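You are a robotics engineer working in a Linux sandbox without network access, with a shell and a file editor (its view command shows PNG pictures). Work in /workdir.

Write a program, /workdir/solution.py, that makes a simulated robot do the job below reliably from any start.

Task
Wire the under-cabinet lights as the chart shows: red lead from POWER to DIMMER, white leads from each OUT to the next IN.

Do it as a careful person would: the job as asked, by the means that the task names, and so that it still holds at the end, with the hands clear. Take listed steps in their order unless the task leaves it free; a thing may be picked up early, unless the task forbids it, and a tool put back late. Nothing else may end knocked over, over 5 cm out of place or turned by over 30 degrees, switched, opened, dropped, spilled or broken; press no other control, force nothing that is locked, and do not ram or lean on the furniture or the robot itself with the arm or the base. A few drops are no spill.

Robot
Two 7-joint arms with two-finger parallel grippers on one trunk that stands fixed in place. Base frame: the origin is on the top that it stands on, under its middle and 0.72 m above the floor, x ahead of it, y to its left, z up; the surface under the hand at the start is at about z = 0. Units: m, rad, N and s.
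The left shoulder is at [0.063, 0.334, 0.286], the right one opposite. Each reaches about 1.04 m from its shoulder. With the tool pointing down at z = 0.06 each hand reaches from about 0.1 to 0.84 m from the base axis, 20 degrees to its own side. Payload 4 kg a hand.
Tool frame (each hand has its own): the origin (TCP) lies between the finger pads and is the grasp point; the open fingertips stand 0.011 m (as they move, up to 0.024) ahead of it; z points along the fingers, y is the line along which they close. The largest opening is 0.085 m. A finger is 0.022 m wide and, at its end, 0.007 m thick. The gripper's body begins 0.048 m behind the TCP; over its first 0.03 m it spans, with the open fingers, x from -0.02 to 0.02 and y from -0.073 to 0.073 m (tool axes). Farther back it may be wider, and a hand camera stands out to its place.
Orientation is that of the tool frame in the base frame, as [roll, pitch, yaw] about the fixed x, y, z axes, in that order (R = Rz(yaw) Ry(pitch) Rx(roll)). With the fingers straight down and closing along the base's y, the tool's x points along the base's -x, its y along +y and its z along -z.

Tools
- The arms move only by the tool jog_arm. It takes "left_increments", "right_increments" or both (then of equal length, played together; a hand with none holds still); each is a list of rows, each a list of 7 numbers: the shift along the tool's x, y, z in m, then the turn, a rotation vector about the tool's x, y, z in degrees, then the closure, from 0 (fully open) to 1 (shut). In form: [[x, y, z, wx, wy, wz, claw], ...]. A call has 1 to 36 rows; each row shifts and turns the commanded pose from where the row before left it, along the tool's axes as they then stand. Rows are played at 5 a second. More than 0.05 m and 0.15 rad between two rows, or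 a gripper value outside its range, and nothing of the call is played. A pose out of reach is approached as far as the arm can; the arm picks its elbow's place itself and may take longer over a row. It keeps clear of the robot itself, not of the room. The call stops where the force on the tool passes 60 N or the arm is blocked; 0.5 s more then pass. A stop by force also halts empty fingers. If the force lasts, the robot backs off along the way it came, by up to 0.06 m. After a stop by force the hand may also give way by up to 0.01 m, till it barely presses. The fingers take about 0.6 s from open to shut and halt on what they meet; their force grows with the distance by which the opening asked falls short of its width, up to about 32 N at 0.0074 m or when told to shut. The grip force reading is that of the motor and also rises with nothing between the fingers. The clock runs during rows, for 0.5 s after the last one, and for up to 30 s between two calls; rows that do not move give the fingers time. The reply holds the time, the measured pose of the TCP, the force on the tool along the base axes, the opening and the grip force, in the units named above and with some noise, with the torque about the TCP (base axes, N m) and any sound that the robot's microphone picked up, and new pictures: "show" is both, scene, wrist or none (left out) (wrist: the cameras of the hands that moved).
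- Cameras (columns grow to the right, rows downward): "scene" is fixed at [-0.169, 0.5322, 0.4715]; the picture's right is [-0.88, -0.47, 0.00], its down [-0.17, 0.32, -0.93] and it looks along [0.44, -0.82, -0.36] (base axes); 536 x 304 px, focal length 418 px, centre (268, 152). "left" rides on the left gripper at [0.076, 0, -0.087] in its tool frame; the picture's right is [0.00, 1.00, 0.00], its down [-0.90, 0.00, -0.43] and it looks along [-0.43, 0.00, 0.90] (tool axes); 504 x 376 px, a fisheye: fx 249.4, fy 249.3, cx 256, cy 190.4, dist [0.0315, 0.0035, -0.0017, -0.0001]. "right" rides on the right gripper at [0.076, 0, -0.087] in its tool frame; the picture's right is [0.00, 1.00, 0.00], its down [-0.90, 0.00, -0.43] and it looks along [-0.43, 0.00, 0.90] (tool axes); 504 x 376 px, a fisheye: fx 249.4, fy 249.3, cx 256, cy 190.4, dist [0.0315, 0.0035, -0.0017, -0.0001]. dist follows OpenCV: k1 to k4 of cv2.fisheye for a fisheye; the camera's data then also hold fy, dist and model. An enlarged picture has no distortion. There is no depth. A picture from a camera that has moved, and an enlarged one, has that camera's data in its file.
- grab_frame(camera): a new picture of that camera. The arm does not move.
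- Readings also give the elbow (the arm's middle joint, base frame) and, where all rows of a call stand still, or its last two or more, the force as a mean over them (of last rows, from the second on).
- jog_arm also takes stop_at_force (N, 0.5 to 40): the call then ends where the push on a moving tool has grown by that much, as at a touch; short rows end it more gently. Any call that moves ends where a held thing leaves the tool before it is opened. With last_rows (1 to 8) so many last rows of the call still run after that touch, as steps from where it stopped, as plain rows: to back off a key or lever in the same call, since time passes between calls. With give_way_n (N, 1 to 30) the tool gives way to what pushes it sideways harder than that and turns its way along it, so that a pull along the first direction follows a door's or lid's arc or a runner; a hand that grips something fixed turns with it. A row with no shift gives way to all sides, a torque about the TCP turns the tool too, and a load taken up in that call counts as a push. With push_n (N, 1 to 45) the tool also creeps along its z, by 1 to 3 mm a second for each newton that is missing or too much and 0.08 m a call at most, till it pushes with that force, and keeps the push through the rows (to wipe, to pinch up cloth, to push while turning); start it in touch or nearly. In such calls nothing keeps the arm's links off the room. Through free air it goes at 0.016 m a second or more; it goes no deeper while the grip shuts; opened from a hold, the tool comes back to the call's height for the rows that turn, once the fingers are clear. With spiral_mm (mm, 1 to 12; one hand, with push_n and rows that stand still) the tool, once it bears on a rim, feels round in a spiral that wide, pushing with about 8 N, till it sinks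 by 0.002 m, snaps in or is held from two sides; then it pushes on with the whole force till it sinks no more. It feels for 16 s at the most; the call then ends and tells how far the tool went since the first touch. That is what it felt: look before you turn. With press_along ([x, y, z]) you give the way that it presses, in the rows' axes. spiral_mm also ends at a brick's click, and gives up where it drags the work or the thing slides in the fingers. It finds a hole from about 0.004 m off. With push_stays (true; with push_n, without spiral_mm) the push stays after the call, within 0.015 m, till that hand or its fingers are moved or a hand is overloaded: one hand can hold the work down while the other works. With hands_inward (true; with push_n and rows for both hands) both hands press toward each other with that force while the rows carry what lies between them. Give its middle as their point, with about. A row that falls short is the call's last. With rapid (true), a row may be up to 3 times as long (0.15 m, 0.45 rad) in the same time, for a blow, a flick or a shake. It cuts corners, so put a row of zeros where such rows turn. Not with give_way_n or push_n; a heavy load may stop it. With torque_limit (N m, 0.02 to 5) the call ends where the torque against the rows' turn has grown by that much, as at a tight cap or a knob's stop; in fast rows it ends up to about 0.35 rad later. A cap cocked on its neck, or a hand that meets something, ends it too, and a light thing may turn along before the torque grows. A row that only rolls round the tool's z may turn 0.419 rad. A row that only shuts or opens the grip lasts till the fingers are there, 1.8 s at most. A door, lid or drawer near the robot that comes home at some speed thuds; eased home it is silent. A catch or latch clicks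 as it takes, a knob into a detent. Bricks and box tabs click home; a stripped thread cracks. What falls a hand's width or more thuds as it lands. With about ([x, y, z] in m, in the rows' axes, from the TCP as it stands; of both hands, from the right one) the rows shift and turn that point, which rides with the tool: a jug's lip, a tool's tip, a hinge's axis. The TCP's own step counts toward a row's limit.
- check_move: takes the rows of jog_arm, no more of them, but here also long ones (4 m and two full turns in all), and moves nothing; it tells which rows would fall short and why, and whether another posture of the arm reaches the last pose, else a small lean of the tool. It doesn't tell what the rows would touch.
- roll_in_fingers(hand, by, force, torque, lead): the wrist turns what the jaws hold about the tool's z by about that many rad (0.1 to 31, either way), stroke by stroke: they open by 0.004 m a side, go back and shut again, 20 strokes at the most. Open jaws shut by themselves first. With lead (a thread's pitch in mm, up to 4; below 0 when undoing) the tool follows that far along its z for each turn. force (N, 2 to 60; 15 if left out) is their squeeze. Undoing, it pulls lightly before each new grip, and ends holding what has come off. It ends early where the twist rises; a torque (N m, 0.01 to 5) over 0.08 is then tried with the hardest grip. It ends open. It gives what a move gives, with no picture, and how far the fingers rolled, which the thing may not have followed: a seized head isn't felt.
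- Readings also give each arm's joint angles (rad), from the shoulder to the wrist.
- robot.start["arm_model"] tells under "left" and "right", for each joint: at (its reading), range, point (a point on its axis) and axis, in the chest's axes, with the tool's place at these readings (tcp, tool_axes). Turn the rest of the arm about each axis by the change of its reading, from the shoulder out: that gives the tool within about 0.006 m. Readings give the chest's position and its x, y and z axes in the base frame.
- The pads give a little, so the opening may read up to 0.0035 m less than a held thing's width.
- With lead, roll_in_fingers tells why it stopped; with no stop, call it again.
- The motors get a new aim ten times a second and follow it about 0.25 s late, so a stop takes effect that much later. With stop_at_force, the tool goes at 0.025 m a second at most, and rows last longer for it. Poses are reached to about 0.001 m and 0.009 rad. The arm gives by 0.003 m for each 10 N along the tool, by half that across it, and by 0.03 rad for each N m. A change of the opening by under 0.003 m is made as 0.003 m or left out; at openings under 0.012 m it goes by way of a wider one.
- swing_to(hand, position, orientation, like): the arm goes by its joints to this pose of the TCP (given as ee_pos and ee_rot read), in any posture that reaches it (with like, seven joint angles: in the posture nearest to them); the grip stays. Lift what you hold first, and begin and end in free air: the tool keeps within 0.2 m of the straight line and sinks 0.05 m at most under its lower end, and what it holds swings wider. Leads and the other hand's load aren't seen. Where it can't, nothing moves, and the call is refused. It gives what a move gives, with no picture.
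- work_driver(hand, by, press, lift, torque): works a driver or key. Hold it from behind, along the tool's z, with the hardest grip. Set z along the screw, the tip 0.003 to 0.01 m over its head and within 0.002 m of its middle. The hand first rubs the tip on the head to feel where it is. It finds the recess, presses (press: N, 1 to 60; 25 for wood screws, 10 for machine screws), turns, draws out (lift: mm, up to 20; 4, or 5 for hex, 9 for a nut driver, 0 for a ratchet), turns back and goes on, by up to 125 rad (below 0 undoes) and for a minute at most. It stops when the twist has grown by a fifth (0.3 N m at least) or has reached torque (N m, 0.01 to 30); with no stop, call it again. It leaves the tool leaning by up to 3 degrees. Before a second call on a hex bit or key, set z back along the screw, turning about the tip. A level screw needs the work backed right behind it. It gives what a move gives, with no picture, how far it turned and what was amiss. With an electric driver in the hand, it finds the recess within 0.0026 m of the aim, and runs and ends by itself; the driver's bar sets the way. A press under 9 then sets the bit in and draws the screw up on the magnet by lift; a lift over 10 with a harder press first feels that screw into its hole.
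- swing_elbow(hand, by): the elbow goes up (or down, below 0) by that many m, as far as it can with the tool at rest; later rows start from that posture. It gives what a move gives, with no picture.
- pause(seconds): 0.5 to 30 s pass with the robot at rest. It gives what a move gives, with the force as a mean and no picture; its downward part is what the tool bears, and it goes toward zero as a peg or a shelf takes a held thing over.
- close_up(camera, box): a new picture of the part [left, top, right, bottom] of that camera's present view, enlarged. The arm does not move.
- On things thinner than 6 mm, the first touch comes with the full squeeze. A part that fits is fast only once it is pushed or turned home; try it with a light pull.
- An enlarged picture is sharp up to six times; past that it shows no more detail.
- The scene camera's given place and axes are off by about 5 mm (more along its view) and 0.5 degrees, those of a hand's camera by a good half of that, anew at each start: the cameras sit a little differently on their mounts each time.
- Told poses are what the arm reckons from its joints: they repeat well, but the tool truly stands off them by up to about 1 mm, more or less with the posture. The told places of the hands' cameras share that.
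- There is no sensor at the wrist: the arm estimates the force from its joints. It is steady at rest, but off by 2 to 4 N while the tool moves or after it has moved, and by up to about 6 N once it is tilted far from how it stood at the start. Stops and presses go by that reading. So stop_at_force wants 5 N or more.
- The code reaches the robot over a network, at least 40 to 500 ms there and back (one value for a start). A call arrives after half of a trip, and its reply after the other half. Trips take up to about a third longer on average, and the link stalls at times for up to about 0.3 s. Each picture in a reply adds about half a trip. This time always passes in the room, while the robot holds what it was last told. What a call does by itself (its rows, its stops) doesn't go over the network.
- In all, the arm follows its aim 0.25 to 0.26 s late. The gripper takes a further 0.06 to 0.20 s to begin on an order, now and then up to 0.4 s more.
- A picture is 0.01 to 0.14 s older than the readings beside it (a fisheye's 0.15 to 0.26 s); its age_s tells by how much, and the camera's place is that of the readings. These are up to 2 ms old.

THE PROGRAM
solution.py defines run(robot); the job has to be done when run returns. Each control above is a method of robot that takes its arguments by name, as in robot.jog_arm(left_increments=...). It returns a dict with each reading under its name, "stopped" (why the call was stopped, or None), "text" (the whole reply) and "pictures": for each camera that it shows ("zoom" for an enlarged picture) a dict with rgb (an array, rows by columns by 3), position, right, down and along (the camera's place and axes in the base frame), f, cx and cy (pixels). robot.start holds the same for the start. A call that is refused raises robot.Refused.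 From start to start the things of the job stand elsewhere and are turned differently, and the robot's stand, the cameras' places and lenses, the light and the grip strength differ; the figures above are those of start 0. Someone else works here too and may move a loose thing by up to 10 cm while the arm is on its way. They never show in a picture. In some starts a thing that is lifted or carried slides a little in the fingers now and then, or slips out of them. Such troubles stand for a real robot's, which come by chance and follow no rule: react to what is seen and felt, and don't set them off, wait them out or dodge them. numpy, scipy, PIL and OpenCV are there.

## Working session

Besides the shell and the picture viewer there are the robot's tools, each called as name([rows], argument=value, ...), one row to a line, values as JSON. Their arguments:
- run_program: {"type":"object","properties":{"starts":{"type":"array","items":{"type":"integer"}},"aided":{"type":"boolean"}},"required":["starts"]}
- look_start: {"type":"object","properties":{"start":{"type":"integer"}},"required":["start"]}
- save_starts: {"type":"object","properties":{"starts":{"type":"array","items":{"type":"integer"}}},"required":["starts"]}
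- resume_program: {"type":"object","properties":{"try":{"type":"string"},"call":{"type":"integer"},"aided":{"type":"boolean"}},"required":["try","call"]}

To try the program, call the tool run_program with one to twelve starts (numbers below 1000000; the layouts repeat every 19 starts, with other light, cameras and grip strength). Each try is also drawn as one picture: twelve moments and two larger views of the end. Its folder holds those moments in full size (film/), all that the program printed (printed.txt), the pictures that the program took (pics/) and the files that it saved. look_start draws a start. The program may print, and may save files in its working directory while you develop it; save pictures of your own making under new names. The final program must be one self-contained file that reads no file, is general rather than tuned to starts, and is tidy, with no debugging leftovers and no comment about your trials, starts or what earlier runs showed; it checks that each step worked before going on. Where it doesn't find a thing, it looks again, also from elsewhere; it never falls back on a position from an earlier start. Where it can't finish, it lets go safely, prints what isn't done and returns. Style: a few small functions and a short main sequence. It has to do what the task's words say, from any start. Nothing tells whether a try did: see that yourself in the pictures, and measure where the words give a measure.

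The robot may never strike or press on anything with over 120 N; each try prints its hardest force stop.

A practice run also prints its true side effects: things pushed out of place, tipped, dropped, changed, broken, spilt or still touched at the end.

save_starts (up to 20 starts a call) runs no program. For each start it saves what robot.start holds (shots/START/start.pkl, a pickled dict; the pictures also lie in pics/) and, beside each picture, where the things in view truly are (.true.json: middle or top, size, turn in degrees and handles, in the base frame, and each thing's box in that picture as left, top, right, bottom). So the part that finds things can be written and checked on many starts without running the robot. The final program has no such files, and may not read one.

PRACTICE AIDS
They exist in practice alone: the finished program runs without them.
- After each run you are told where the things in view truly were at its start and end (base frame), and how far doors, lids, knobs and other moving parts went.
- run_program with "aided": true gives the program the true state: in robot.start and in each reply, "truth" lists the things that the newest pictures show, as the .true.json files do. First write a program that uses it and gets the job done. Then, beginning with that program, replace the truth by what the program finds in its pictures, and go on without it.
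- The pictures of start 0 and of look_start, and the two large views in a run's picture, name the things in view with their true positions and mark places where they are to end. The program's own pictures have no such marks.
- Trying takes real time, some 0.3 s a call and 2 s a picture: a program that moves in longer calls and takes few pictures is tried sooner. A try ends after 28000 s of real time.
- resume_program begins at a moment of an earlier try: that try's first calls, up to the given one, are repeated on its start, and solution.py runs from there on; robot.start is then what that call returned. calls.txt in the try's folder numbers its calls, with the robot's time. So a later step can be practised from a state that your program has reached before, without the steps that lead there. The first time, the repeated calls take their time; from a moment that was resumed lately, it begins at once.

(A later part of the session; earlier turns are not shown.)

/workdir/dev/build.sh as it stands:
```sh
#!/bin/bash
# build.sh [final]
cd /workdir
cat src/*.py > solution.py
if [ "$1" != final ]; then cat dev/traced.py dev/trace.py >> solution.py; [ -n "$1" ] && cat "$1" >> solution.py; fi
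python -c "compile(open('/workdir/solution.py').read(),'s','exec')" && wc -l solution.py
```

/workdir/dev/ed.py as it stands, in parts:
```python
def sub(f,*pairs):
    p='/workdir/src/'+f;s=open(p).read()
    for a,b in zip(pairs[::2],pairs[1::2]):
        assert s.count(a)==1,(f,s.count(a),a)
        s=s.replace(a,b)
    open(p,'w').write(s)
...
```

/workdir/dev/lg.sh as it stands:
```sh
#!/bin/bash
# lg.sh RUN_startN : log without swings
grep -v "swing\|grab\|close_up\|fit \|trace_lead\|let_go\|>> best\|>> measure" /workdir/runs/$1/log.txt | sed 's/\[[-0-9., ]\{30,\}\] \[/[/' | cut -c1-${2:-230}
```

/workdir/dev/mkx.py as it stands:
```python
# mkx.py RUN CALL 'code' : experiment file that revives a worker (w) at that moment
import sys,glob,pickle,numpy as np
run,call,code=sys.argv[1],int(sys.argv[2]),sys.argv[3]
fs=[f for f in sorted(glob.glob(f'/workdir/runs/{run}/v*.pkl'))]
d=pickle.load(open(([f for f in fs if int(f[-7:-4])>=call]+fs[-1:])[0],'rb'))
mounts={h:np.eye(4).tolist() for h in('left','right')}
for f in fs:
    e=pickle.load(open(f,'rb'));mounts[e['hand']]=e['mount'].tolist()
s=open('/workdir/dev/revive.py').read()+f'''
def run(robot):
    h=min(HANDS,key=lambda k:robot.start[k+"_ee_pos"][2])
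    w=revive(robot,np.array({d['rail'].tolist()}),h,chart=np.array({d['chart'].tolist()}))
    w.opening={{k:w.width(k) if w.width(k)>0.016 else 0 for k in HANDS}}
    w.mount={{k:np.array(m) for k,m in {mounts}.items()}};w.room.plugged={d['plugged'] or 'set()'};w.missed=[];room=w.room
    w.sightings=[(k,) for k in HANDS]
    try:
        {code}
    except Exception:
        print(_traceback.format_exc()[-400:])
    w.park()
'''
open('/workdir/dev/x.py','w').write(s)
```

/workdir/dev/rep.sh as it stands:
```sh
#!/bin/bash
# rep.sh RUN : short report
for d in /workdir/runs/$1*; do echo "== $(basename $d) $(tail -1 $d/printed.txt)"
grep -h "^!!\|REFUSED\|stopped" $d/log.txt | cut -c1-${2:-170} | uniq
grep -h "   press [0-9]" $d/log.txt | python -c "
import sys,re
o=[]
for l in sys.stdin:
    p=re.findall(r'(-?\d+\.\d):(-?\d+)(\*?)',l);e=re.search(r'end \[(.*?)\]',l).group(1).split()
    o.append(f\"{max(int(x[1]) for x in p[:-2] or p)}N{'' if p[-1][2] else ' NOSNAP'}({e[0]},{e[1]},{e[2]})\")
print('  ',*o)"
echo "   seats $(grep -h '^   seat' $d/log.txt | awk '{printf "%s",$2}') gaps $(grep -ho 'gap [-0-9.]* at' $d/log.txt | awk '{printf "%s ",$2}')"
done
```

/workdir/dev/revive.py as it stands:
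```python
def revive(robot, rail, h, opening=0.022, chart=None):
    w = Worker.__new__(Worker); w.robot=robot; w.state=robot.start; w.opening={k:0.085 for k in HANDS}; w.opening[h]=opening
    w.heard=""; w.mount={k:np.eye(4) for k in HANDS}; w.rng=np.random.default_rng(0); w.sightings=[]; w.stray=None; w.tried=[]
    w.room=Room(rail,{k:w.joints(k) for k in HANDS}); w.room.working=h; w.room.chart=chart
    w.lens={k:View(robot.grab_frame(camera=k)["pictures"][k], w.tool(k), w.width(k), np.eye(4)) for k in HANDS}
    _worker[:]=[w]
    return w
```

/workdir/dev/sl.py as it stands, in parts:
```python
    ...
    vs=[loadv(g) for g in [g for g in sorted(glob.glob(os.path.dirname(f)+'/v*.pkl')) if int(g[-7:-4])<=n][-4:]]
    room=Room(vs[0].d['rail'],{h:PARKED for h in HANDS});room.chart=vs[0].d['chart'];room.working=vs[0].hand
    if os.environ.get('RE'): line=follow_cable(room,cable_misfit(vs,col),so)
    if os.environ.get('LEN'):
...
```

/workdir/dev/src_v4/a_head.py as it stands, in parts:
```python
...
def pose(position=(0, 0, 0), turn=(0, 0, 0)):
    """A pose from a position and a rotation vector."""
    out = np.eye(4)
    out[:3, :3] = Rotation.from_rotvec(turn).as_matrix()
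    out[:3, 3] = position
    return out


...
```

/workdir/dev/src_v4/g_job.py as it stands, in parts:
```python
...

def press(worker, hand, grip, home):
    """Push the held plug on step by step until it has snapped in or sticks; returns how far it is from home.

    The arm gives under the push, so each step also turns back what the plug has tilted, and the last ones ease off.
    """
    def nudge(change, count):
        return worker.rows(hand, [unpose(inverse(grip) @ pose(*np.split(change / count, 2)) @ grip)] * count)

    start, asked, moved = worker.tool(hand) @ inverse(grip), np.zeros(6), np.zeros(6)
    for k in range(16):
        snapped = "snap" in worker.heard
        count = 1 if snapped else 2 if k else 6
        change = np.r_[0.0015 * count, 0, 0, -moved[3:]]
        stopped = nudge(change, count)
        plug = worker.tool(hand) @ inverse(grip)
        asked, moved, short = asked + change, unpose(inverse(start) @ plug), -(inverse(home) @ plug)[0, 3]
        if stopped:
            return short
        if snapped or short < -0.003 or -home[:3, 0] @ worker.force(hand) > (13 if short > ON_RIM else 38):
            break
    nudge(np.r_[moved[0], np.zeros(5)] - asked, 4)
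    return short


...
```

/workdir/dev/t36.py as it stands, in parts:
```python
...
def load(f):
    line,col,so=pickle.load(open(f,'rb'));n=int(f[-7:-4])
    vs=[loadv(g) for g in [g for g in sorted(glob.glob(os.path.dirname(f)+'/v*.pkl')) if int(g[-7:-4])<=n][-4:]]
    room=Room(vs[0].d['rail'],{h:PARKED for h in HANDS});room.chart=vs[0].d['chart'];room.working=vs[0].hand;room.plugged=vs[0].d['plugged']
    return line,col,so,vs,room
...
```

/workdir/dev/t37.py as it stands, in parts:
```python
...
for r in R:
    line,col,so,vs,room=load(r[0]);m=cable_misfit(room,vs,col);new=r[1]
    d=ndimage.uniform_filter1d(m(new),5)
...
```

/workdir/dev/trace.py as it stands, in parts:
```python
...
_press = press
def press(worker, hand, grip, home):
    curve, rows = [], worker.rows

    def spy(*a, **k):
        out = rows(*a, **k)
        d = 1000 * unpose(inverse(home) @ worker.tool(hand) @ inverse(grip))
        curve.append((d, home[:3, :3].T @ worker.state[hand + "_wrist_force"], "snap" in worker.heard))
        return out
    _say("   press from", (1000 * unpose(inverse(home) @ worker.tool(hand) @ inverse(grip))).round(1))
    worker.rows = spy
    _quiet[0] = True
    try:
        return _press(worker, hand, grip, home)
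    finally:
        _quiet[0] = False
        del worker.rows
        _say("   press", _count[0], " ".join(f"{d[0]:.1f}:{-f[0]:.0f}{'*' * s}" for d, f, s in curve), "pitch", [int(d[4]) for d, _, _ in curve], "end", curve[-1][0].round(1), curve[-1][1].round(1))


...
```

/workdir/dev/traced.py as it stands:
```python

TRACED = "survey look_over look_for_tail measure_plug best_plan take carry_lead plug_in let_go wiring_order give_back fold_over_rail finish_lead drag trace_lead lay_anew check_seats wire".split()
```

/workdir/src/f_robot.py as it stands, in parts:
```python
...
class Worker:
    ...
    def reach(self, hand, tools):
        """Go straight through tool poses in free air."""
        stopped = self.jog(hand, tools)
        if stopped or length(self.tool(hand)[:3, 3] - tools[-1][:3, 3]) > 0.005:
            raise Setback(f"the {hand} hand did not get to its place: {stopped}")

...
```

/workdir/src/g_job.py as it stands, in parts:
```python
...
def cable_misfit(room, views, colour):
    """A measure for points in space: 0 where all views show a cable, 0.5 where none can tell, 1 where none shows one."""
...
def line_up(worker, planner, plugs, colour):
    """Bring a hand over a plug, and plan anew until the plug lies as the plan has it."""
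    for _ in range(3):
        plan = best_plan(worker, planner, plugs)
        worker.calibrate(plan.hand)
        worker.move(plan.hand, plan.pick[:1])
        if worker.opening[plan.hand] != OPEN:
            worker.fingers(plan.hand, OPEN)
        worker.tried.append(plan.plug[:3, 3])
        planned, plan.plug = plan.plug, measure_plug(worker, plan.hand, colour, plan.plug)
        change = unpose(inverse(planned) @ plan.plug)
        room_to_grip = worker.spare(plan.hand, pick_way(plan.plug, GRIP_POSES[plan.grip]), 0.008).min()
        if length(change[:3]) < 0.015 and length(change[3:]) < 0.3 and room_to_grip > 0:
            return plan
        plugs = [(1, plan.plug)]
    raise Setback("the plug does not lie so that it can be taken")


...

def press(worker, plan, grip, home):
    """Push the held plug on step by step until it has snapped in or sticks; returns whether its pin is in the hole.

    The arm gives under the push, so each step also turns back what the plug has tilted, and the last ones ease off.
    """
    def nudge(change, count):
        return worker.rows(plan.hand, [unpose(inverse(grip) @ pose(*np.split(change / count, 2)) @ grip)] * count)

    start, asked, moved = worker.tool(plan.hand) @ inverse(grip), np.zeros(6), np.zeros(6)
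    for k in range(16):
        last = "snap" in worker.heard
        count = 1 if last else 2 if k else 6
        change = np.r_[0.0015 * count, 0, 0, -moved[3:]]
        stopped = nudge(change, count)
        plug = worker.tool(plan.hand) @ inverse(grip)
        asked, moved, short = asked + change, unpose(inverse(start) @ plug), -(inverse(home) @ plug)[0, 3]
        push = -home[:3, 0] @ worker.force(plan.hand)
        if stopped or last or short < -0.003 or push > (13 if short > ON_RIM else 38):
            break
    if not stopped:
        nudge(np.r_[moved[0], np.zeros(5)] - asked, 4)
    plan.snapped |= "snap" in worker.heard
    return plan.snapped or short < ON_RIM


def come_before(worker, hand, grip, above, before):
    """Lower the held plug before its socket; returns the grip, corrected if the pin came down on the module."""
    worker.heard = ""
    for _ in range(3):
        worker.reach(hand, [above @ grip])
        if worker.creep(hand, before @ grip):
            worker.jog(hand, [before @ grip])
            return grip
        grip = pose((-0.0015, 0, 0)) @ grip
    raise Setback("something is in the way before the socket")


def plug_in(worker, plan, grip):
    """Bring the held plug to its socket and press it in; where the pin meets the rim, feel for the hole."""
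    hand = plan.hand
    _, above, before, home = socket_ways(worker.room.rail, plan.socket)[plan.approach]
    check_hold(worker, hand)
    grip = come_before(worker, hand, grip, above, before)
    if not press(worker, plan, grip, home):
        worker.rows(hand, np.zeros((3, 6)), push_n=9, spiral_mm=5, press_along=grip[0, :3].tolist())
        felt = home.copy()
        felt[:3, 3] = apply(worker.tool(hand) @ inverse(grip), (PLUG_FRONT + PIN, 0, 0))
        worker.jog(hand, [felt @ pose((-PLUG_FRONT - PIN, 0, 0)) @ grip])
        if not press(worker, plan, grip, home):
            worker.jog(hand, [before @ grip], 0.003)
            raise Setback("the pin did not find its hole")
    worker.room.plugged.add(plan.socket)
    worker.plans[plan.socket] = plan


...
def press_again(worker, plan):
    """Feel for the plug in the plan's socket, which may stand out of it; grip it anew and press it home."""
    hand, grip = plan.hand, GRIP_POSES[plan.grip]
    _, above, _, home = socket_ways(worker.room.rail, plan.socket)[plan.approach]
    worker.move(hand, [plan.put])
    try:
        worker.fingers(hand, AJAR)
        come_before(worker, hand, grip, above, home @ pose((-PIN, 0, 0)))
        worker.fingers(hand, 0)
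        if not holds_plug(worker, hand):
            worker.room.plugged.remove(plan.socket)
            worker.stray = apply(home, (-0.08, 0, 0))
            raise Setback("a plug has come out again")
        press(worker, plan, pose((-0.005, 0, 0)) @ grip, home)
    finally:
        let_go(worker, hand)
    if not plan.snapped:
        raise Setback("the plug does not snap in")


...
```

```bash
cd /workdir && python - <<'EOF'
exec(open('/workdir/dev/ed.py').read())
sub('g_job.py','''    worker.heard = ""
    for _ in range(3):
        worker.reach(hand, [above @ grip])''','''    for _ in range(3):
        worker.reach(hand, [above @ grip])''',
'''    grip = come_before(worker, hand, grip, above, before)
''','''    grip = come_before(worker, hand, grip, above, before)
    worker.heard = ""
''',
'''        press(worker, plan, pose((-0.005, 0, 0)) @ grip, home)
''','''        worker.heard = ""
        press(worker, plan, pose((-0.005, 0, 0)) @ grip, home)
''')
s=open('dev/trace.py').read()
s=s.replace('''def press(worker, hand, grip, home):
    curve, rows = [], worker.rows
''','''def press(worker, plan, grip, home):
    curve, rows, hand = [], worker.rows, plan.hand
''').replace("_press(worker, hand, grip, home)","_press(worker, plan, grip, home)")
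open('dev/trace.py','w').write(s)
s=open('dev/traced.py').read().replace(" wire\""," wire press_again\"");open('dev/traced.py','w').write(s)
s=open('dev/revive.py').read().replace("w.tried=[]","w.tried=[]; w.plans={}");open('dev/revive.py','w').write(s)
s=open('dev/sl.py').read().replace("cable_misfit(vs,col)","cable_misfit(room,vs,col)").replace("room.working=vs[0].hand","room.working=vs[0].hand;room.plugged=vs[0].d['plugged']");open('dev/sl.py','w').write(s)
EOF
grep ">> plug_in" runs/035_start78/log.txt | sed -n 4p
```

```text
>> plug_in [6.7 right 1 OUT side1 lean38 roll0 gap0.004 plug(u0.3918 v-0.2120 z0.0066 h-32 p-0)]
```

```bash
cd /workdir && python dev/mkx.py 035_start78 199 'P,c=rate_puts(room,"right","1 OUT"); b=c[5,0].argmin(); room.plugged.add("1 OUT")
        plan=Plan(0,"right",np.eye(4),5,None,"1 OUT",0,P[5,0,b,0]); w.plans["1 OUT"]=plan
        check_seats(w,"white",["1 OUT"]); print(plan.snapped)
        press_again(w,plan)
        print(doubtful_seats(w,"white",["1 OUT","2 IN"]))
        finish_lead(w,"white",[])if 0 else None
        w.plans["2 IN"]=plan; finish_lead(w,"white",["1 OUT","2 IN"])' && dev/build.sh dev/x.py
```

```text
1754 solution.py
```

resume_program(try="035_start78", call=199)

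```text
start 78: the program ran to its end; ended at 520 s after 76 calls; force stops 0; side effects: none; picture: runs/038_start78/film.png
truly, at the start (base frame, m): red lead middle [0.3, -0.405, 0.003]; red plug middle [0.299, -0.273, 0.007], turned -30.0 degrees; red plug middle [0.302, -0.536, 0.007], turned -14.0 degrees; white lead middle [0.264, -0.07, 0.003]; white plug middle [0.264, 0.062, 0.007], turned -22.0 degrees; white plug middle [0.264, -0.202, 0.007], turned -39.0 degrees; white lead middle [0.325, -0.038, 0.003]; white plug middle [0.33, 0.094, 0.007], turned -24.0 degrees; white plug middle [0.32, -0.17, 0.007], turned -41.0 degrees; white lead middle [0.347, -0.442, 0.003]; white plug middle [0.351, -0.31, 0.007], turned -23.0 degrees; white plug middle [0.344, -0.573, 0.007], turned -40.0 degrees; wiring chart middle [0.508, -0.227, 0.133], turned -83.0 degrees
truly, at the end (base frame, m): white lead middle [0.264, -0.07, 0.003]; white plug middle [0.264, 0.062, 0.007], turned -22.0 degrees; white plug middle [0.264, -0.202, 0.007], turned -39.0 degrees; white lead middle [0.325, -0.038, 0.003]; white plug middle [0.33, 0.094, 0.007], turned -24.0 degrees; white plug middle [0.32, -0.17, 0.007], turned -41.0 degrees; white lead middle [0.112, -0.347, 0.029]; white plug middle [0.146, -0.355, 0.025], turned 92.0 degrees; white plug middle [0.141, -0.274, 0.025], turned 118.0 degrees
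True
[]
```

```bash
cd /workdir && dev/lg.sh 038_start78 200 | head -70; python dev/sl.py 038_start78
```

```text
>> check_seats white
   seat 0
   seat 0
>> press_again [0.0 right 1 OUT side1 lean38 roll0 gap0.004 plug(u-0.1227 v-0.1315 z0.0001 h85 p-0)]
13 t423 jog r 2 {} [0.1557, -0.2727, 0.1054] [0.0, 0.5, -0.1] 0.022 
14 t424 jog r 3 {} [0.1299, -0.2752, 0.0654] [1.1, -1.0, -0.5] 0.022 
15 t426 jog r 5 {'stop_at_force': 10} [0.1349, -0.2752, 0.0455] [0.9, 0.3, -0.1] 0.022 
16 t427 jog r 1 {} [0.1348, -0.2742, 0.0457] [0.4, 0.3, -0.1] 0.022 
17 t429 jog r 2 {} [0.1349, -0.2741, 0.0456] [0.1, 0.7, 0.2] 0.0133 
   press from [-3.8  0.4  0.1 -4.4 -5.2  1.4]
   press 24 -3.6:11 -3.1:15 -2.6:20 -2.1:23 2.0:21* 2.1:23* 2.1:-0* pitch [15, 6, 0, -2, -7, 1, -1] end [ 2.1 -0.4  1.9 -6.8 -1.2 -1.8] [ 0.  -3.3  5. ]
25 t441 jog r 2 {} [0.1409, -0.2744, 0.0473] [0.4, -1.0, -1.3] 0.022 
26 t442 jog r 4 {} [0.1839, -0.2704, 0.1009] [-0.5, -0.4, -0.7] 0.022 
<< press_again None cpu 0.1
<< check_seats None cpu 0.3
>> press_again [0.0 right 1 OUT side1 lean38 roll0 gap0.004 plug(u-0.1227 v-0.1315 z0.0001 h85 p-0)]
28 t445 jog r 2 {} [0.156, -0.2725, 0.1053] [0.3, 0.3, 0.1] 0.022 
29 t446 jog r 3 {} [0.1299, -0.2753, 0.0658] [0.7, -0.4, -0.5] 0.022 
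30 t448 jog r 5 {'stop_at_force': 10} [0.1354, -0.2749, 0.0455] [0.6, 0.7, 1.0] 0.022 
31 t449 jog r 1 {} [0.134, -0.2745, 0.0458] [1.3, -1.0, -0.2] 0.022 
32 t451 jog r 2 {} [0.1341, -0.2744, 0.0457] [0.8, -0.8, -0.2] 0.013 
   press from [-4.6  0.2  0.2 -2.8 -5.2  0.1]
   press 42 -4.6:12 -4.6:16 -4.4:21 -3.9:23 -3.7:26 -2.9:31 -1.8:34 -0.0:35 1.8:39 1.7:-1 pitch [18, 4, 3, -1, -3, 5, -5, -1, -2, -5] end [ 1.7 -0.4  2.5 -5.2 -5.2 -3. ] [ 0.9 -3.4  8.9]
43 t467 jog r 2 {} [0.1406, -0.2745, 0.0479] [1.1, -0.8, -0.6] 0.022 
44 t468 jog r 4 {} [0.1836, -0.2701, 0.1002] [-0.1, -0.6, -1.0] 0.022 
<< press_again None cpu 0.1
   seat 1
   seat 1
>> finish_lead white
>> check_seats white
   seat 1
   seat 1
<< check_seats None cpu 0.1
62 t494 jog r 4 {} [0.2053, -0.3569, 0.1293] [-0.1, -0.3, -0.5] 0.022 
65 t498 jog r 5 {} [0.2325, -0.3058, 0.1035] [0.9, 0.2, -0.4] 0.022 
68 t502 jog r 5 {} [0.1975, -0.2722, 0.1345] [0.2, 0.2, -0.6] 0.022 
<< finish_lead None cpu 4.1
```

View /workdir/dev/s.png

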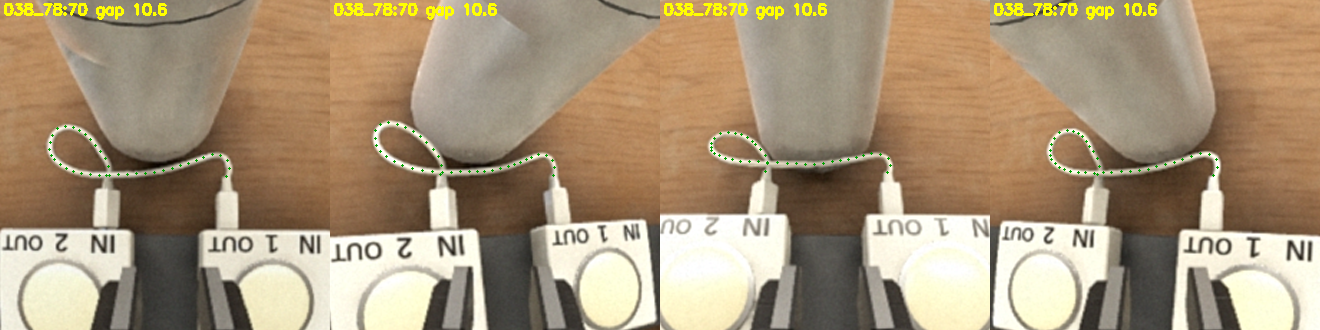

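```bash
cd /workdir && dev/build.sh
```

```text
1729 solution.py
```

run_program(starts=[97,116,113,132,38,39,42,49,51])

```text
start 97: the program ran to its end; ended at 860 s after 511 calls; force stops 0; side effects: none; picture: runs/039_start97/film.png
truly, at the start (base frame, m): red lead middle [0.301, -0.404, 0.003]; red plug middle [0.299, -0.273, 0.007], turned -30.0 degrees; red plug middle [0.302, -0.536, 0.007], turned -14.0 degrees; white lead middle [0.264, -0.07, 0.003]; white plug middle [0.264, 0.062, 0.007], turned -22.0 degrees; white plug middle [0.264, -0.202, 0.007], turned -39.0 degrees; white lead middle [0.325, -0.038, 0.003]; white plug middle [0.33, 0.094, 0.007], turned -24.0 degrees; white plug middle [0.32, -0.169, 0.007], turned -41.0 degrees; white lead middle [0.347, -0.441, 0.003]; white plug middle [0.351, -0.31, 0.007], turned -23.0 degrees; white plug middle [0.344, -0.573, 0.007], turned -40.0 degrees; wiring chart middle [0.508, -0.227, 0.133], turned -83.0 degrees
truly, at the end (base frame, m): red lead middle [0.062, -0.067, 0.013]; red plug middle [0.125, -0.086, 0.025], turned 28.0 degrees; red plug middle [0.118, 0.0, 0.025], turned 64.0 degrees; white lead middle [0.066, -0.199, 0.014]; white plug middle [0.13, -0.14, 0.025], turned -85.0 degrees; white plug middle [0.136, -0.22, 0.025], turned 95.0 degrees; white lead middle [0.086, -0.461, 0.013]; white plug middle [0.158, -0.49, 0.025], turned 95.0 degrees; white plug middle [0.152, -0.409, 0.025], turned -86.0 degrees; white lead middle [0.136, -0.333, 0.04]; white plug middle [0.147, -0.354, 0.025], turned 94.0 degrees; white plug middle [0.141, -0.274, 0.025], turned -3.0 degrees
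END t 860.0 calls 511 plugged 8

start 116: the program ran to its end; ended at 850 s after 496 calls; force stops 0; side effects: none; picture: runs/039_start116/film.png
truly, at the start (base frame, m): red lead middle [0.3, -0.405, 0.003]; red plug middle [0.299, -0.273, 0.007], turned -30.0 degrees; red plug middle [0.302, -0.536, 0.007], turned -14.0 degrees; white lead middle [0.264, -0.07, 0.003]; white plug middle [0.264, 0.062, 0.007], turned -22.0 degrees; white plug middle [0.264, -0.202, 0.007], turned -39.0 degrees; white lead middle [0.325, -0.038, 0.003]; white plug middle [0.33, 0.094, 0.007], turned -24.0 degrees; white plug middle [0.32, -0.17, 0.007], turned -41.0 degrees; white lead middle [0.347, -0.442, 0.003]; white plug middle [0.351, -0.31, 0.007], turned -23.0 degrees; white plug middle [0.344, -0.573, 0.007], turned -40.0 degrees; wiring chart middle [0.508, -0.227, 0.133], turned -83.0 degrees
truly, at the end (base frame, m): red lead middle [0.058, -0.063, 0.012]; red plug middle [0.125, -0.086, 0.025], turned 18.0 degrees; red plug middle [0.118, 0.0, 0.025], turned 56.0 degrees; white lead middle [0.065, -0.198, 0.014]; white plug middle [0.13, -0.14, 0.025], turned -85.0 degrees; white plug middle [0.136, -0.22, 0.025], turned 92.0 degrees; white lead middle [0.085, -0.461, 0.012]; white plug middle [0.158, -0.49, 0.025], turned 95.0 degrees; white plug middle [0.151, -0.408, 0.024], turned -91.0 degrees; white lead middle [0.14, -0.333, 0.042]; white plug middle [0.146, -0.354, 0.026], turned 95.0 degrees; white plug middle [0.141, -0.274, 0.025], turned 63.0 degrees
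END t 849.5 calls 496 plugged 8

start 113: the program ran to its end; ended at 1131 s after 621 calls; force stops 0; side effects: none; picture: runs/039_start113/film.png
truly, at the start (base frame, m): red lead middle [0.319, -0.393, 0.003]; red plug middle [0.293, -0.264, 0.007], turned -19.0 degrees; red plug middle [0.346, -0.522, 0.007], turned -3.0 degrees; white lead middle [0.296, -0.062, 0.003]; white plug middle [0.293, 0.07, 0.007], turned -20.0 degrees; white plug middle [0.3, -0.193, 0.007], turned -37.0 degrees; white lead middle [0.368, 0.003, 0.003]; white plug middle [0.404, 0.129, 0.007], turned -37.0 degrees; white plug middle [0.333, -0.125, 0.007], turned -54.0 degrees; white lead middle [0.364, -0.337, 0.003]; white plug middle [0.339, -0.208, 0.007], turned -11.0 degrees; white plug middle [0.389, -0.467, 0.007], turned -28.0 degrees; wiring chart middle [0.501, -0.217, 0.133], turned -84.0 degrees
truly, at the end (base frame, m): red lead middle [0.094, -0.007, 0.028]; red plug middle [0.124, 0.057, 0.026], turned -169.0 degrees; red plug middle [0.134, -0.028, 0.026], turned 19.0 degrees; white lead middle [0.154, -0.26, 0.057]; white plug middle [0.164, -0.296, 0.026], turned -97.0 degrees; white plug middle [0.155, -0.216, 0.025], turned 96.0 degrees; white lead middle [0.088, -0.148, 0.013]; white plug middle [0.149, -0.162, 0.025], turned -3.0 degrees; white plug middle [0.14, -0.082, 0.026], turned -2.0 degrees; white lead middle [0.143, -0.404, 0.049]; white plug middle [0.171, -0.35, 0.025], turned 94.0 degrees; white plug middle [0.18, -0.431, 0.026], turned -69.0 degrees
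setback: the lead still lies against the robot
END t 1130.4 calls 621 plugged 8

start 132: the program ran to its end; ended at 1092 s after 521 calls; force stops 0; side effects: none; picture: runs/039_start132/film.png
truly, at the start (base frame, m): red lead middle [0.319, -0.393, 0.003]; red plug middle [0.293, -0.264, 0.007], turned -19.0 degrees; red plug middle [0.346, -0.522, 0.007], turned -3.0 degrees; white lead middle [0.296, -0.062, 0.003]; white plug middle [0.293, 0.07, 0.007], turned -20.0 degrees; white plug middle [0.3, -0.193, 0.007], turned -37.0 degrees; white lead middle [0.368, 0.003, 0.003]; white plug middle [0.404, 0.129, 0.007], turned -37.0 degrees; white plug middle [0.333, -0.125, 0.007], turned -54.0 degrees; white lead middle [0.364, -0.337, 0.003]; white plug middle [0.339, -0.208, 0.007], turned -11.0 degrees; white plug middle [0.389, -0.467, 0.007], turned -28.0 degrees; wiring chart middle [0.501, -0.217, 0.133], turned -84.0 degrees
truly, at the end (base frame, m): red lead middle [0.101, -0.002, 0.043]; red plug middle [0.124, 0.057, 0.025], turned -122.0 degrees; red plug middle [0.134, -0.028, 0.026], turned 13.0 degrees; white lead middle [0.076, -0.14, 0.012]; white plug middle [0.14, -0.082, 0.024], turned 16.0 degrees; white plug middle [0.149, -0.162, 0.024], turned -177.0 degrees; white lead middle [0.159, -0.253, 0.048]; white plug middle [0.155, -0.216, 0.025], turned -84.0 degrees; white plug middle [0.165, -0.296, 0.025], turned 95.0 degrees; white lead middle [0.106, -0.404, 0.012]; white plug middle [0.17, -0.35, 0.024], turned 87.0 degrees; white plug middle [0.18, -0.43, 0.025], turned -84.0 degrees
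END t 1091.6 calls 521 plugged 8

start 38: the program ran to its end; ended at 984 s after 525 calls; force stops 0; side effects: none; picture: runs/039_start38/film.png
truly, at the start (base frame, m): red lead middle [0.319, -0.402, 0.003]; red plug middle [0.299, -0.272, 0.007], turned -22.0 degrees; red plug middle [0.339, -0.532, 0.007], turned -6.0 degrees; white lead middle [0.238, 0.029, 0.003]; white plug middle [0.212, 0.158, 0.007], turned -10.0 degrees; white plug middle [0.264, -0.101, 0.007], turned -27.0 degrees; white lead middle [0.336, -0.031, 0.003]; white plug middle [0.343, 0.1, 0.007], turned -25.0 degrees; white plug middle [0.329, -0.163, 0.007], turned -42.0 degrees; white lead middle [0.372, -0.357, 0.003]; white plug middle [0.342, -0.228, 0.007], turned -9.0 degrees; white plug middle [0.401, -0.485, 0.007], turned -26.0 degrees; wiring chart middle [0.509, -0.156, 0.133], turned -95.0 degrees
truly, at the end (base frame, m): red lead middle [0.083, -0.017, 0.045]; red plug middle [0.11, -0.042, 0.025], turned -68.0 degrees; red plug middle [0.099, 0.043, 0.025], turned 78.0 degrees; white lead middle [0.127, -0.278, 0.059]; white plug middle [0.144, -0.31, 0.025], turned -81.0 degrees; white plug middle [0.134, -0.23, 0.025], turned -57.0 degrees; white lead middle [0.087, -0.419, 0.012]; white plug middle [0.151, -0.363, 0.025], turned 95.0 degrees; white plug middle [0.162, -0.444, 0.025], turned -84.0 degrees; white lead middle [0.053, -0.156, 0.012]; white plug middle [0.116, -0.096, 0.024], turned -73.0 degrees; white plug middle [0.127, -0.176, 0.024], turned -166.0 degrees
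END t 983.6 calls 525 plugged 8

start 39: the program ran to its end; ended at 867 s after 503 calls; force stops 0; side effects: none; picture: runs/039_start39/film.png
truly, at the start (base frame, m): red lead middle [0.292, -0.383, 0.003]; red plug middle [0.286, -0.251, 0.007], turned -29.0 degrees; red plug middle [0.297, -0.514, 0.007], turned -13.0 degrees; white lead middle [0.292, -0.034, 0.003]; white plug middle [0.295, 0.098, 0.007], turned -23.0 degrees; white plug middle [0.289, -0.166, 0.007], turned -40.0 degrees; white lead middle [0.393, -0.109, 0.003]; white plug middle [0.392, 0.023, 0.007], turned -21.0 degrees; white plug middle [0.395, -0.24, 0.007], turned -38.0 degrees; white lead middle [0.344, -0.326, 0.003]; white plug middle [0.34, -0.195, 0.007], turned -20.0 degrees; white plug middle [0.349, -0.458, 0.007], turned -37.0 degrees; wiring chart middle [0.553, -0.201, 0.133], turned -80.0 degrees
truly, at the end (base frame, m): red lead middle [0.121, -0.022, 0.051]; red plug middle [0.149, 0.03, 0.025], turned -153.0 degrees; red plug middle [0.15, -0.056, 0.026], turned 7.0 degrees; white lead middle [0.083, -0.162, 0.013]; white plug middle [0.153, -0.191, 0.025], turned -5.0 degrees; white plug middle [0.151, -0.11, 0.025], turned 99.0 degrees; white lead middle [0.087, -0.427, 0.012]; white plug middle [0.156, -0.38, 0.025], turned 90.0 degrees; white plug middle [0.158, -0.461, 0.025], turned -90.0 degrees; white lead middle [0.137, -0.282, 0.057]; white plug middle [0.154, -0.245, 0.025], turned -88.0 degrees; white plug middle [0.155, -0.325, 0.026], turned 86.0 degrees
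END t 867.4 calls 503 plugged 8

start 42: the program ran to its end; ended at 883 s after 514 calls; force stops 0; side effects: none; picture: runs/039_start42/film.png
truly, at the start (base frame, m): red lead middle [0.422, -0.135, 0.003]; red plug middle [0.341, -0.031, 0.007], turned 7.0 degrees; red plug middle [0.503, -0.238, 0.007], turned 23.0 degrees; white lead middle [0.223, 0.147, 0.003]; white plug middle [0.144, 0.251, 0.007], turned 16.0 degrees; white plug middle [0.304, 0.042, 0.007], turned -1.0 degrees; white lead middle [0.282, 0.146, 0.003]; white plug middle [0.209, 0.255, 0.007], turned 12.0 degrees; white plug middle [0.356, 0.037, 0.007], turned -5.0 degrees; white lead middle [0.495, -0.09, 0.003]; white plug middle [0.415, 0.014, 0.007], turned 16.0 degrees; white plug middle [0.576, -0.194, 0.007], turned -1.0 degrees; wiring chart middle [0.493, 0.14, 0.133], turned -49.0 degrees
truly, at the end (base frame, m): red lead middle [0.058, 0.043, 0.056]; red plug middle [0.059, 0.096, 0.025], turned 108.0 degrees; red plug middle [0.113, 0.028, 0.025], turned -46.0 degrees; white lead middle [0.212, -0.204, 0.018]; white plug middle [0.28, -0.184, 0.025], turned -167.0 degrees; white plug middle [0.23, -0.12, 0.025], turned 160.0 degrees; white lead middle [0.124, -0.098, 0.013]; white plug middle [0.196, -0.078, 0.025], turned -51.0 degrees; white plug middle [0.146, -0.014, 0.025], turned -2.0 degrees; white lead middle [0.287, -0.308, 0.013]; white plug middle [0.313, -0.226, 0.025], turned -84.0 degrees; white plug middle [0.363, -0.29, 0.025], turned 24.0 degrees
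setback: the fingers missed the cable
setback: the fingers missed the cable
setback: the fingers missed the cable
END t 883.4 calls 514 plugged 8

start 49: the program ran to its end; ended at 1133 s after 636 calls; force stops 0; side effects: undercab white2 lead is still touched; picture: runs/039_start49/film.png
truly, at the start (base frame, m): red lead middle [0.297, -0.322, 0.003]; red plug middle [0.298, -0.19, 0.007], turned -31.0 degrees; red plug middle [0.297, -0.454, 0.007], turned -15.0 degrees; white lead middle [0.266, 0.089, 0.003]; white plug middle [0.242, 0.219, 0.007], turned -11.0 degrees; white plug middle [0.29, -0.041, 0.007], turned -28.0 degrees; white lead middle [0.311, 0.009, 0.003]; white plug middle [0.317, 0.141, 0.007], turned -24.0 degrees; white plug middle [0.306, -0.122, 0.007], turned -41.0 degrees; white lead middle [0.366, -0.253, 0.003]; white plug middle [0.354, -0.122, 0.007], turned -16.0 degrees; white plug middle [0.379, -0.384, 0.007], turned -33.0 degrees; wiring chart middle [0.576, -0.183, 0.133], turned -89.0 degrees
truly, at the end (base frame, m): red lead middle [0.116, 0.044, 0.054]; red plug middle [0.127, 0.092, 0.025], turned 149.0 degrees; red plug middle [0.133, 0.006, 0.025], turned 5.0 degrees; white lead middle [0.072, -0.106, 0.011]; white plug middle [0.136, -0.048, 0.025], turned -109.0 degrees; white plug middle [0.142, -0.129, 0.025], turned -170.0 degrees; white lead middle [0.115, -0.383, 0.045]; white plug middle [0.159, -0.398, 0.025], turned 91.0 degrees; white plug middle [0.153, -0.317, 0.025], turned -87.0 degrees; white lead middle [0.147, -0.221, 0.054]; white plug middle [0.145, -0.182, 0.026], turned -96.0 degrees; white plug middle [0.15, -0.263, 0.026], turned 82.0 degrees
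setback: the fingers missed the cable
setback: the fingers missed the cable
END t 1133.0 calls 636 plugged 8

start 51: the program ran to its end; ended at 880 s after 535 calls; force stops 0; side effects: none; picture: runs/039_start51/film.png
truly, at the start (base frame, m): red lead middle [0.349, -0.372, 0.003]; red plug middle [0.332, -0.241, 0.007], turned -24.0 degrees; red plug middle [0.366, -0.503, 0.007], turned -8.0 degrees; white lead middle [0.267, 0.043, 0.003]; white plug middle [0.237, 0.171, 0.007], turned -8.0 degrees; white plug middle [0.298, -0.085, 0.007], turned -25.0 degrees; white lead middle [0.326, 0.022, 0.003]; white plug middle [0.305, 0.152, 0.007], turned -12.0 degrees; white plug middle [0.348, -0.108, 0.007], turned -29.0 degrees; white lead middle [0.393, -0.355, 0.003]; white plug middle [0.372, -0.225, 0.007], turned -12.0 degrees; white plug middle [0.415, -0.485, 0.007], turned -29.0 degrees; wiring chart middle [0.499, 0.007, 0.133], turned -87.0 degrees
truly, at the end (base frame, m): red lead middle [0.103, 0.018, 0.043]; red plug middle [0.127, 0.072, 0.025], turned -28.0 degrees; red plug middle [0.141, -0.013, 0.026], turned 4.0 degrees; white lead middle [0.18, -0.25, 0.052]; white plug middle [0.188, -0.279, 0.025], turned -81.0 degrees; white plug middle [0.174, -0.199, 0.025], turned 98.0 degrees; white lead middle [0.091, -0.128, 0.013]; white plug middle [0.151, -0.066, 0.025], turned -171.0 degrees; white plug middle [0.165, -0.146, 0.025], turned -96.0 degrees; white lead middle [0.136, -0.391, 0.012]; white plug middle [0.197, -0.332, 0.025], turned 168.0 degrees; white plug middle [0.211, -0.412, 0.025], turned -80.0 degrees
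END t 879.8 calls 535 plugged 8
```

```bash
cd /workdir && sed -i 's/grep -h "^!!\\|REFUSED\\|stopped" $d\/log.txt/grep -h "^!!\\|REFUSED\\|stopped" $d\/log.txt | grep -v "stop_at_force.: 8"/' dev/rep.sh && dev/rep.sh 039 110 | grep -v "!! fold\|!! finish_lead the fing" | cut -c1-200; S=250 python dev/sl.py 039_start49; ls runs/039_start49/line*
```

```text
== 039_start113 END t 1130.4 calls 621 plugged 8
!! finish_lead the lead still lies against the robot
   15N(-1.1,-0.8,-0.4) 18N(-0.6,-1.1,-0.6) 18N(-0.7,-0.3,-0.5) 19N(0.,-0.4,-0.3) 15N(-0.8,-0.7,-1.2) 18N(-0.1,-0.6,-0.5) 9N(-0.3,-0.5,-0.8) 18N NOSNAP(3.6,-0.8,0.3) 12N(-2.,-0.7,-0.2)
   seats 1111111111111111111111111111 gaps 0.9 1.2 -0.2 0.9 38.1 10.5 24.2 6.3 35.2 38.5 24.1 34.7 
== 039_start116 END t 849.5 calls 496 plugged 8
   18N(-0.3,-0.5,-0.3) 15N(-0.2,-1.1,-0.5) 26N(-0.4,-0.7,-0.2) 14N(0.3,-1.,-0.6) 35N NOSNAP(-0.3,-0.7,-1.1) 25N(-2.1,-0.6,0.4) 12N(1.3,-0.7,-0.6) 21N(0.5,-0.9,-1.) 11N(-0.2,0.1,-0.7)
   seats 111111111111111111 gaps 15.0 10.7 45.4 15.8 10.1 14.6 45.2 
== 039_start132 END t 1091.6 calls 521 plugged 8
207 t471 jog r 3 {'push_n': 9, 'spiral_mm': 5} [0.1699, -0.3545, 0.0443] [-0.24, 0.65, 0.01, 2.42, -0.02, 0.63
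   12N(0.,-0.1,-0.2) 21N(0.2,-0.1,-0.3) 12N NOSNAP(-6.8,-0.3,-1.8) 14N(-1.1,-0.2,-1.5) 9N(-1.7,-0.3,-0.4) 23N(-1.,0.1,-1.) 19N(-0.6,-0.3,-0.7) 25N(0.2,-0.6,-0.7) 20N(0.6,-0.4,-0.6)
   seats 11111111111111111111 gaps 2.1 35.5 11.0 4.9 37.3 33.7 11.5 35.8 
== 039_start38 END t 983.6 calls 525 plugged 8
231 t466 jog l 5 {'stop_at_force': 10} [0.1343, -0.2983, 0.0543] [1.48, 0.81, 0.03, 1.91, -0.02, -0.28, -1.58]
232 t468 jog l 3 {'stop_at_force': 10} [0.1345, -0.2982, 0.0543] [1.47, 0.8, 0.02, 1.91, -0.02, -0.26, -1.57] 
233 t469 jog l 3 {'stop_at_force': 10} [0.1344, -0.2981, 0.0543] [1.47, 0.8, 0.01, 1.91, -0.03, -0.27, -1.56] 
   14N(1.1,-0.2,-0.3) 12N(0.6,-1.1,-0.4) 21N(-0.3,-0.4,1.1) 19N(0.6,-0.1,-0.6) 12N(-0.6,-0.1,0.6) 18N(0.1,0.3,-0.4) 19N(0.8,-1.2,-1.3) 15N(-0.7,-0.2,-0.8)
   seats 11111111111111111111 gaps -21.5 17.1 10.5 12.6 17.3 18.5 12.9 11.0 
== 039_start39 END t 867.4 calls 503 plugged 8
   21N(0.,-1.3,0.6) 20N(-1.4,-1.2,-0.2) 12N(0.4,-0.8,-0.2) 11N(0.4,-1.4,-0.2) 17N(0.6,-1.,-0.9) 20N(-0.2,-0.5,-0.4) 21N(-1.4,-1.3,-0.4) 19N(-1.1,-1.2,-0.4)
   seats 11111111111111111111 gaps 3.5 42.1 24.8 9.0 22.0 41.7 19.9 21.9 
== 039_start42 END t 883.4 calls 514 plugged 8
!! drag the fingers missed the cable
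!! drag the fingers missed the cable
!! drag the fingers missed the cable
   12N(-1.9,-0.,-0.4) 15N(-0.2,-0.2,-0.5) 13N(-0.5,-0.2,-0.6) 14N(0.3,0.1,-0.4) 20N(0.9,-0.,-0.6) 14N(0.3,-0.3,-0.6) 11N(-1.1,0.3,-0.7) 9N(-0.8,0.,-0.5)
   seats 1111111111111111111111 gaps 0.0 -3.3 -1.8 71.1 0.2 12.9 68.2 
== 039_start49 END t 1133.0 calls 636 plugged 8
!! drag the fingers missed the cable
!! drag the fingers missed the cable
   10N(-1.,-0.3,-0.3) 10N(-0.9,-0.6,-0.8) 13N(-0.6,-1.,-0.5) 29N(-0.5,-1.3,0.1) 9N(-0.6,-0.3,-0.3) 10N(-0.6,-0.3,-0.5) 18N(-0.7,-0.8,-0.4) 9N(-0.5,-0.1,-0.7)
   seats 11111111111111111111111111 gaps -5.8 39.2 1.6 1.6 1.5 12.3 7.1 45.3 50.6 38.2 11.8 45.4 50.4 
== 039_start51 END t 879.8 calls 535 plugged 8
   22N(-0.7,-0.7,-0.9) 13N(-0.3,-0.9,-0.9) 23N(-0.5,-0.9,-0.6) 20N(-2.1,-0.8,-0.2) 16N(-1.,-0.9,-0.3) 20N(-0.1,-0.4,-0.6) 16N(-0.2,-0.9,-0.6) 22N(0.4,-1.,-0.3)
   seats 1111111111111111111111 gaps 3.9 4.5 26.3 23.0 7.3 62.7 26.1 24.0 63.9 
== 039_start97 END t 860.0 calls 511 plugged 8
166 t296 jog r 5 {'stop_at_force': 10} [0.1378, -0.3683, 0.0404] [-1.1, 0.76, -0.01, 2.47, -0.28, 0.61, 1.49] 
   18N(1.1,-0.3,-0.6) 15N(-0.7,-0.2,-0.4) 15N(-0.9,-0.1,-0.3) 20N(-1.1,-0.4,0.4) 12N(-1.,-0.5,-0.3) 15N(-1.4,-0.6,-0.) 11N(-0.6,-0.3,-0.5) 16N(-0.8,-0.1,-0.3)
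   seats 111111111111111111 gaps 23.9 8.6 14.3 47.0 44.0 23.3 14.7 46.9 43.7 
runs/039_start49/line135.pkl
runs/039_start49/line167.pkl
runs/039_start49/line258.pkl
runs/039_start49/line289.pkl
runs/039_start49/line320.pkl
runs/039_start49/line351.pkl
runs/039_start49/line443.pkl
runs/039_start49/line471.pkl
runs/039_start49/line561.pkl
runs/039_start49/line578.pkl
runs/039_start49/line596.pkl
runs/039_start49/line614.pkl
runs/039_start49/line632.pkl
```

```bash
cd /workdir && S=330 C=4 python dev/sl.py 039_start49:258 039_start49:320 039_start49:596; dev/lg.sh 039_start49 170 | awk '/line 258/,/line 351/' | grep -v "seat\|<<\|>>"
```

```text
(no output)
```

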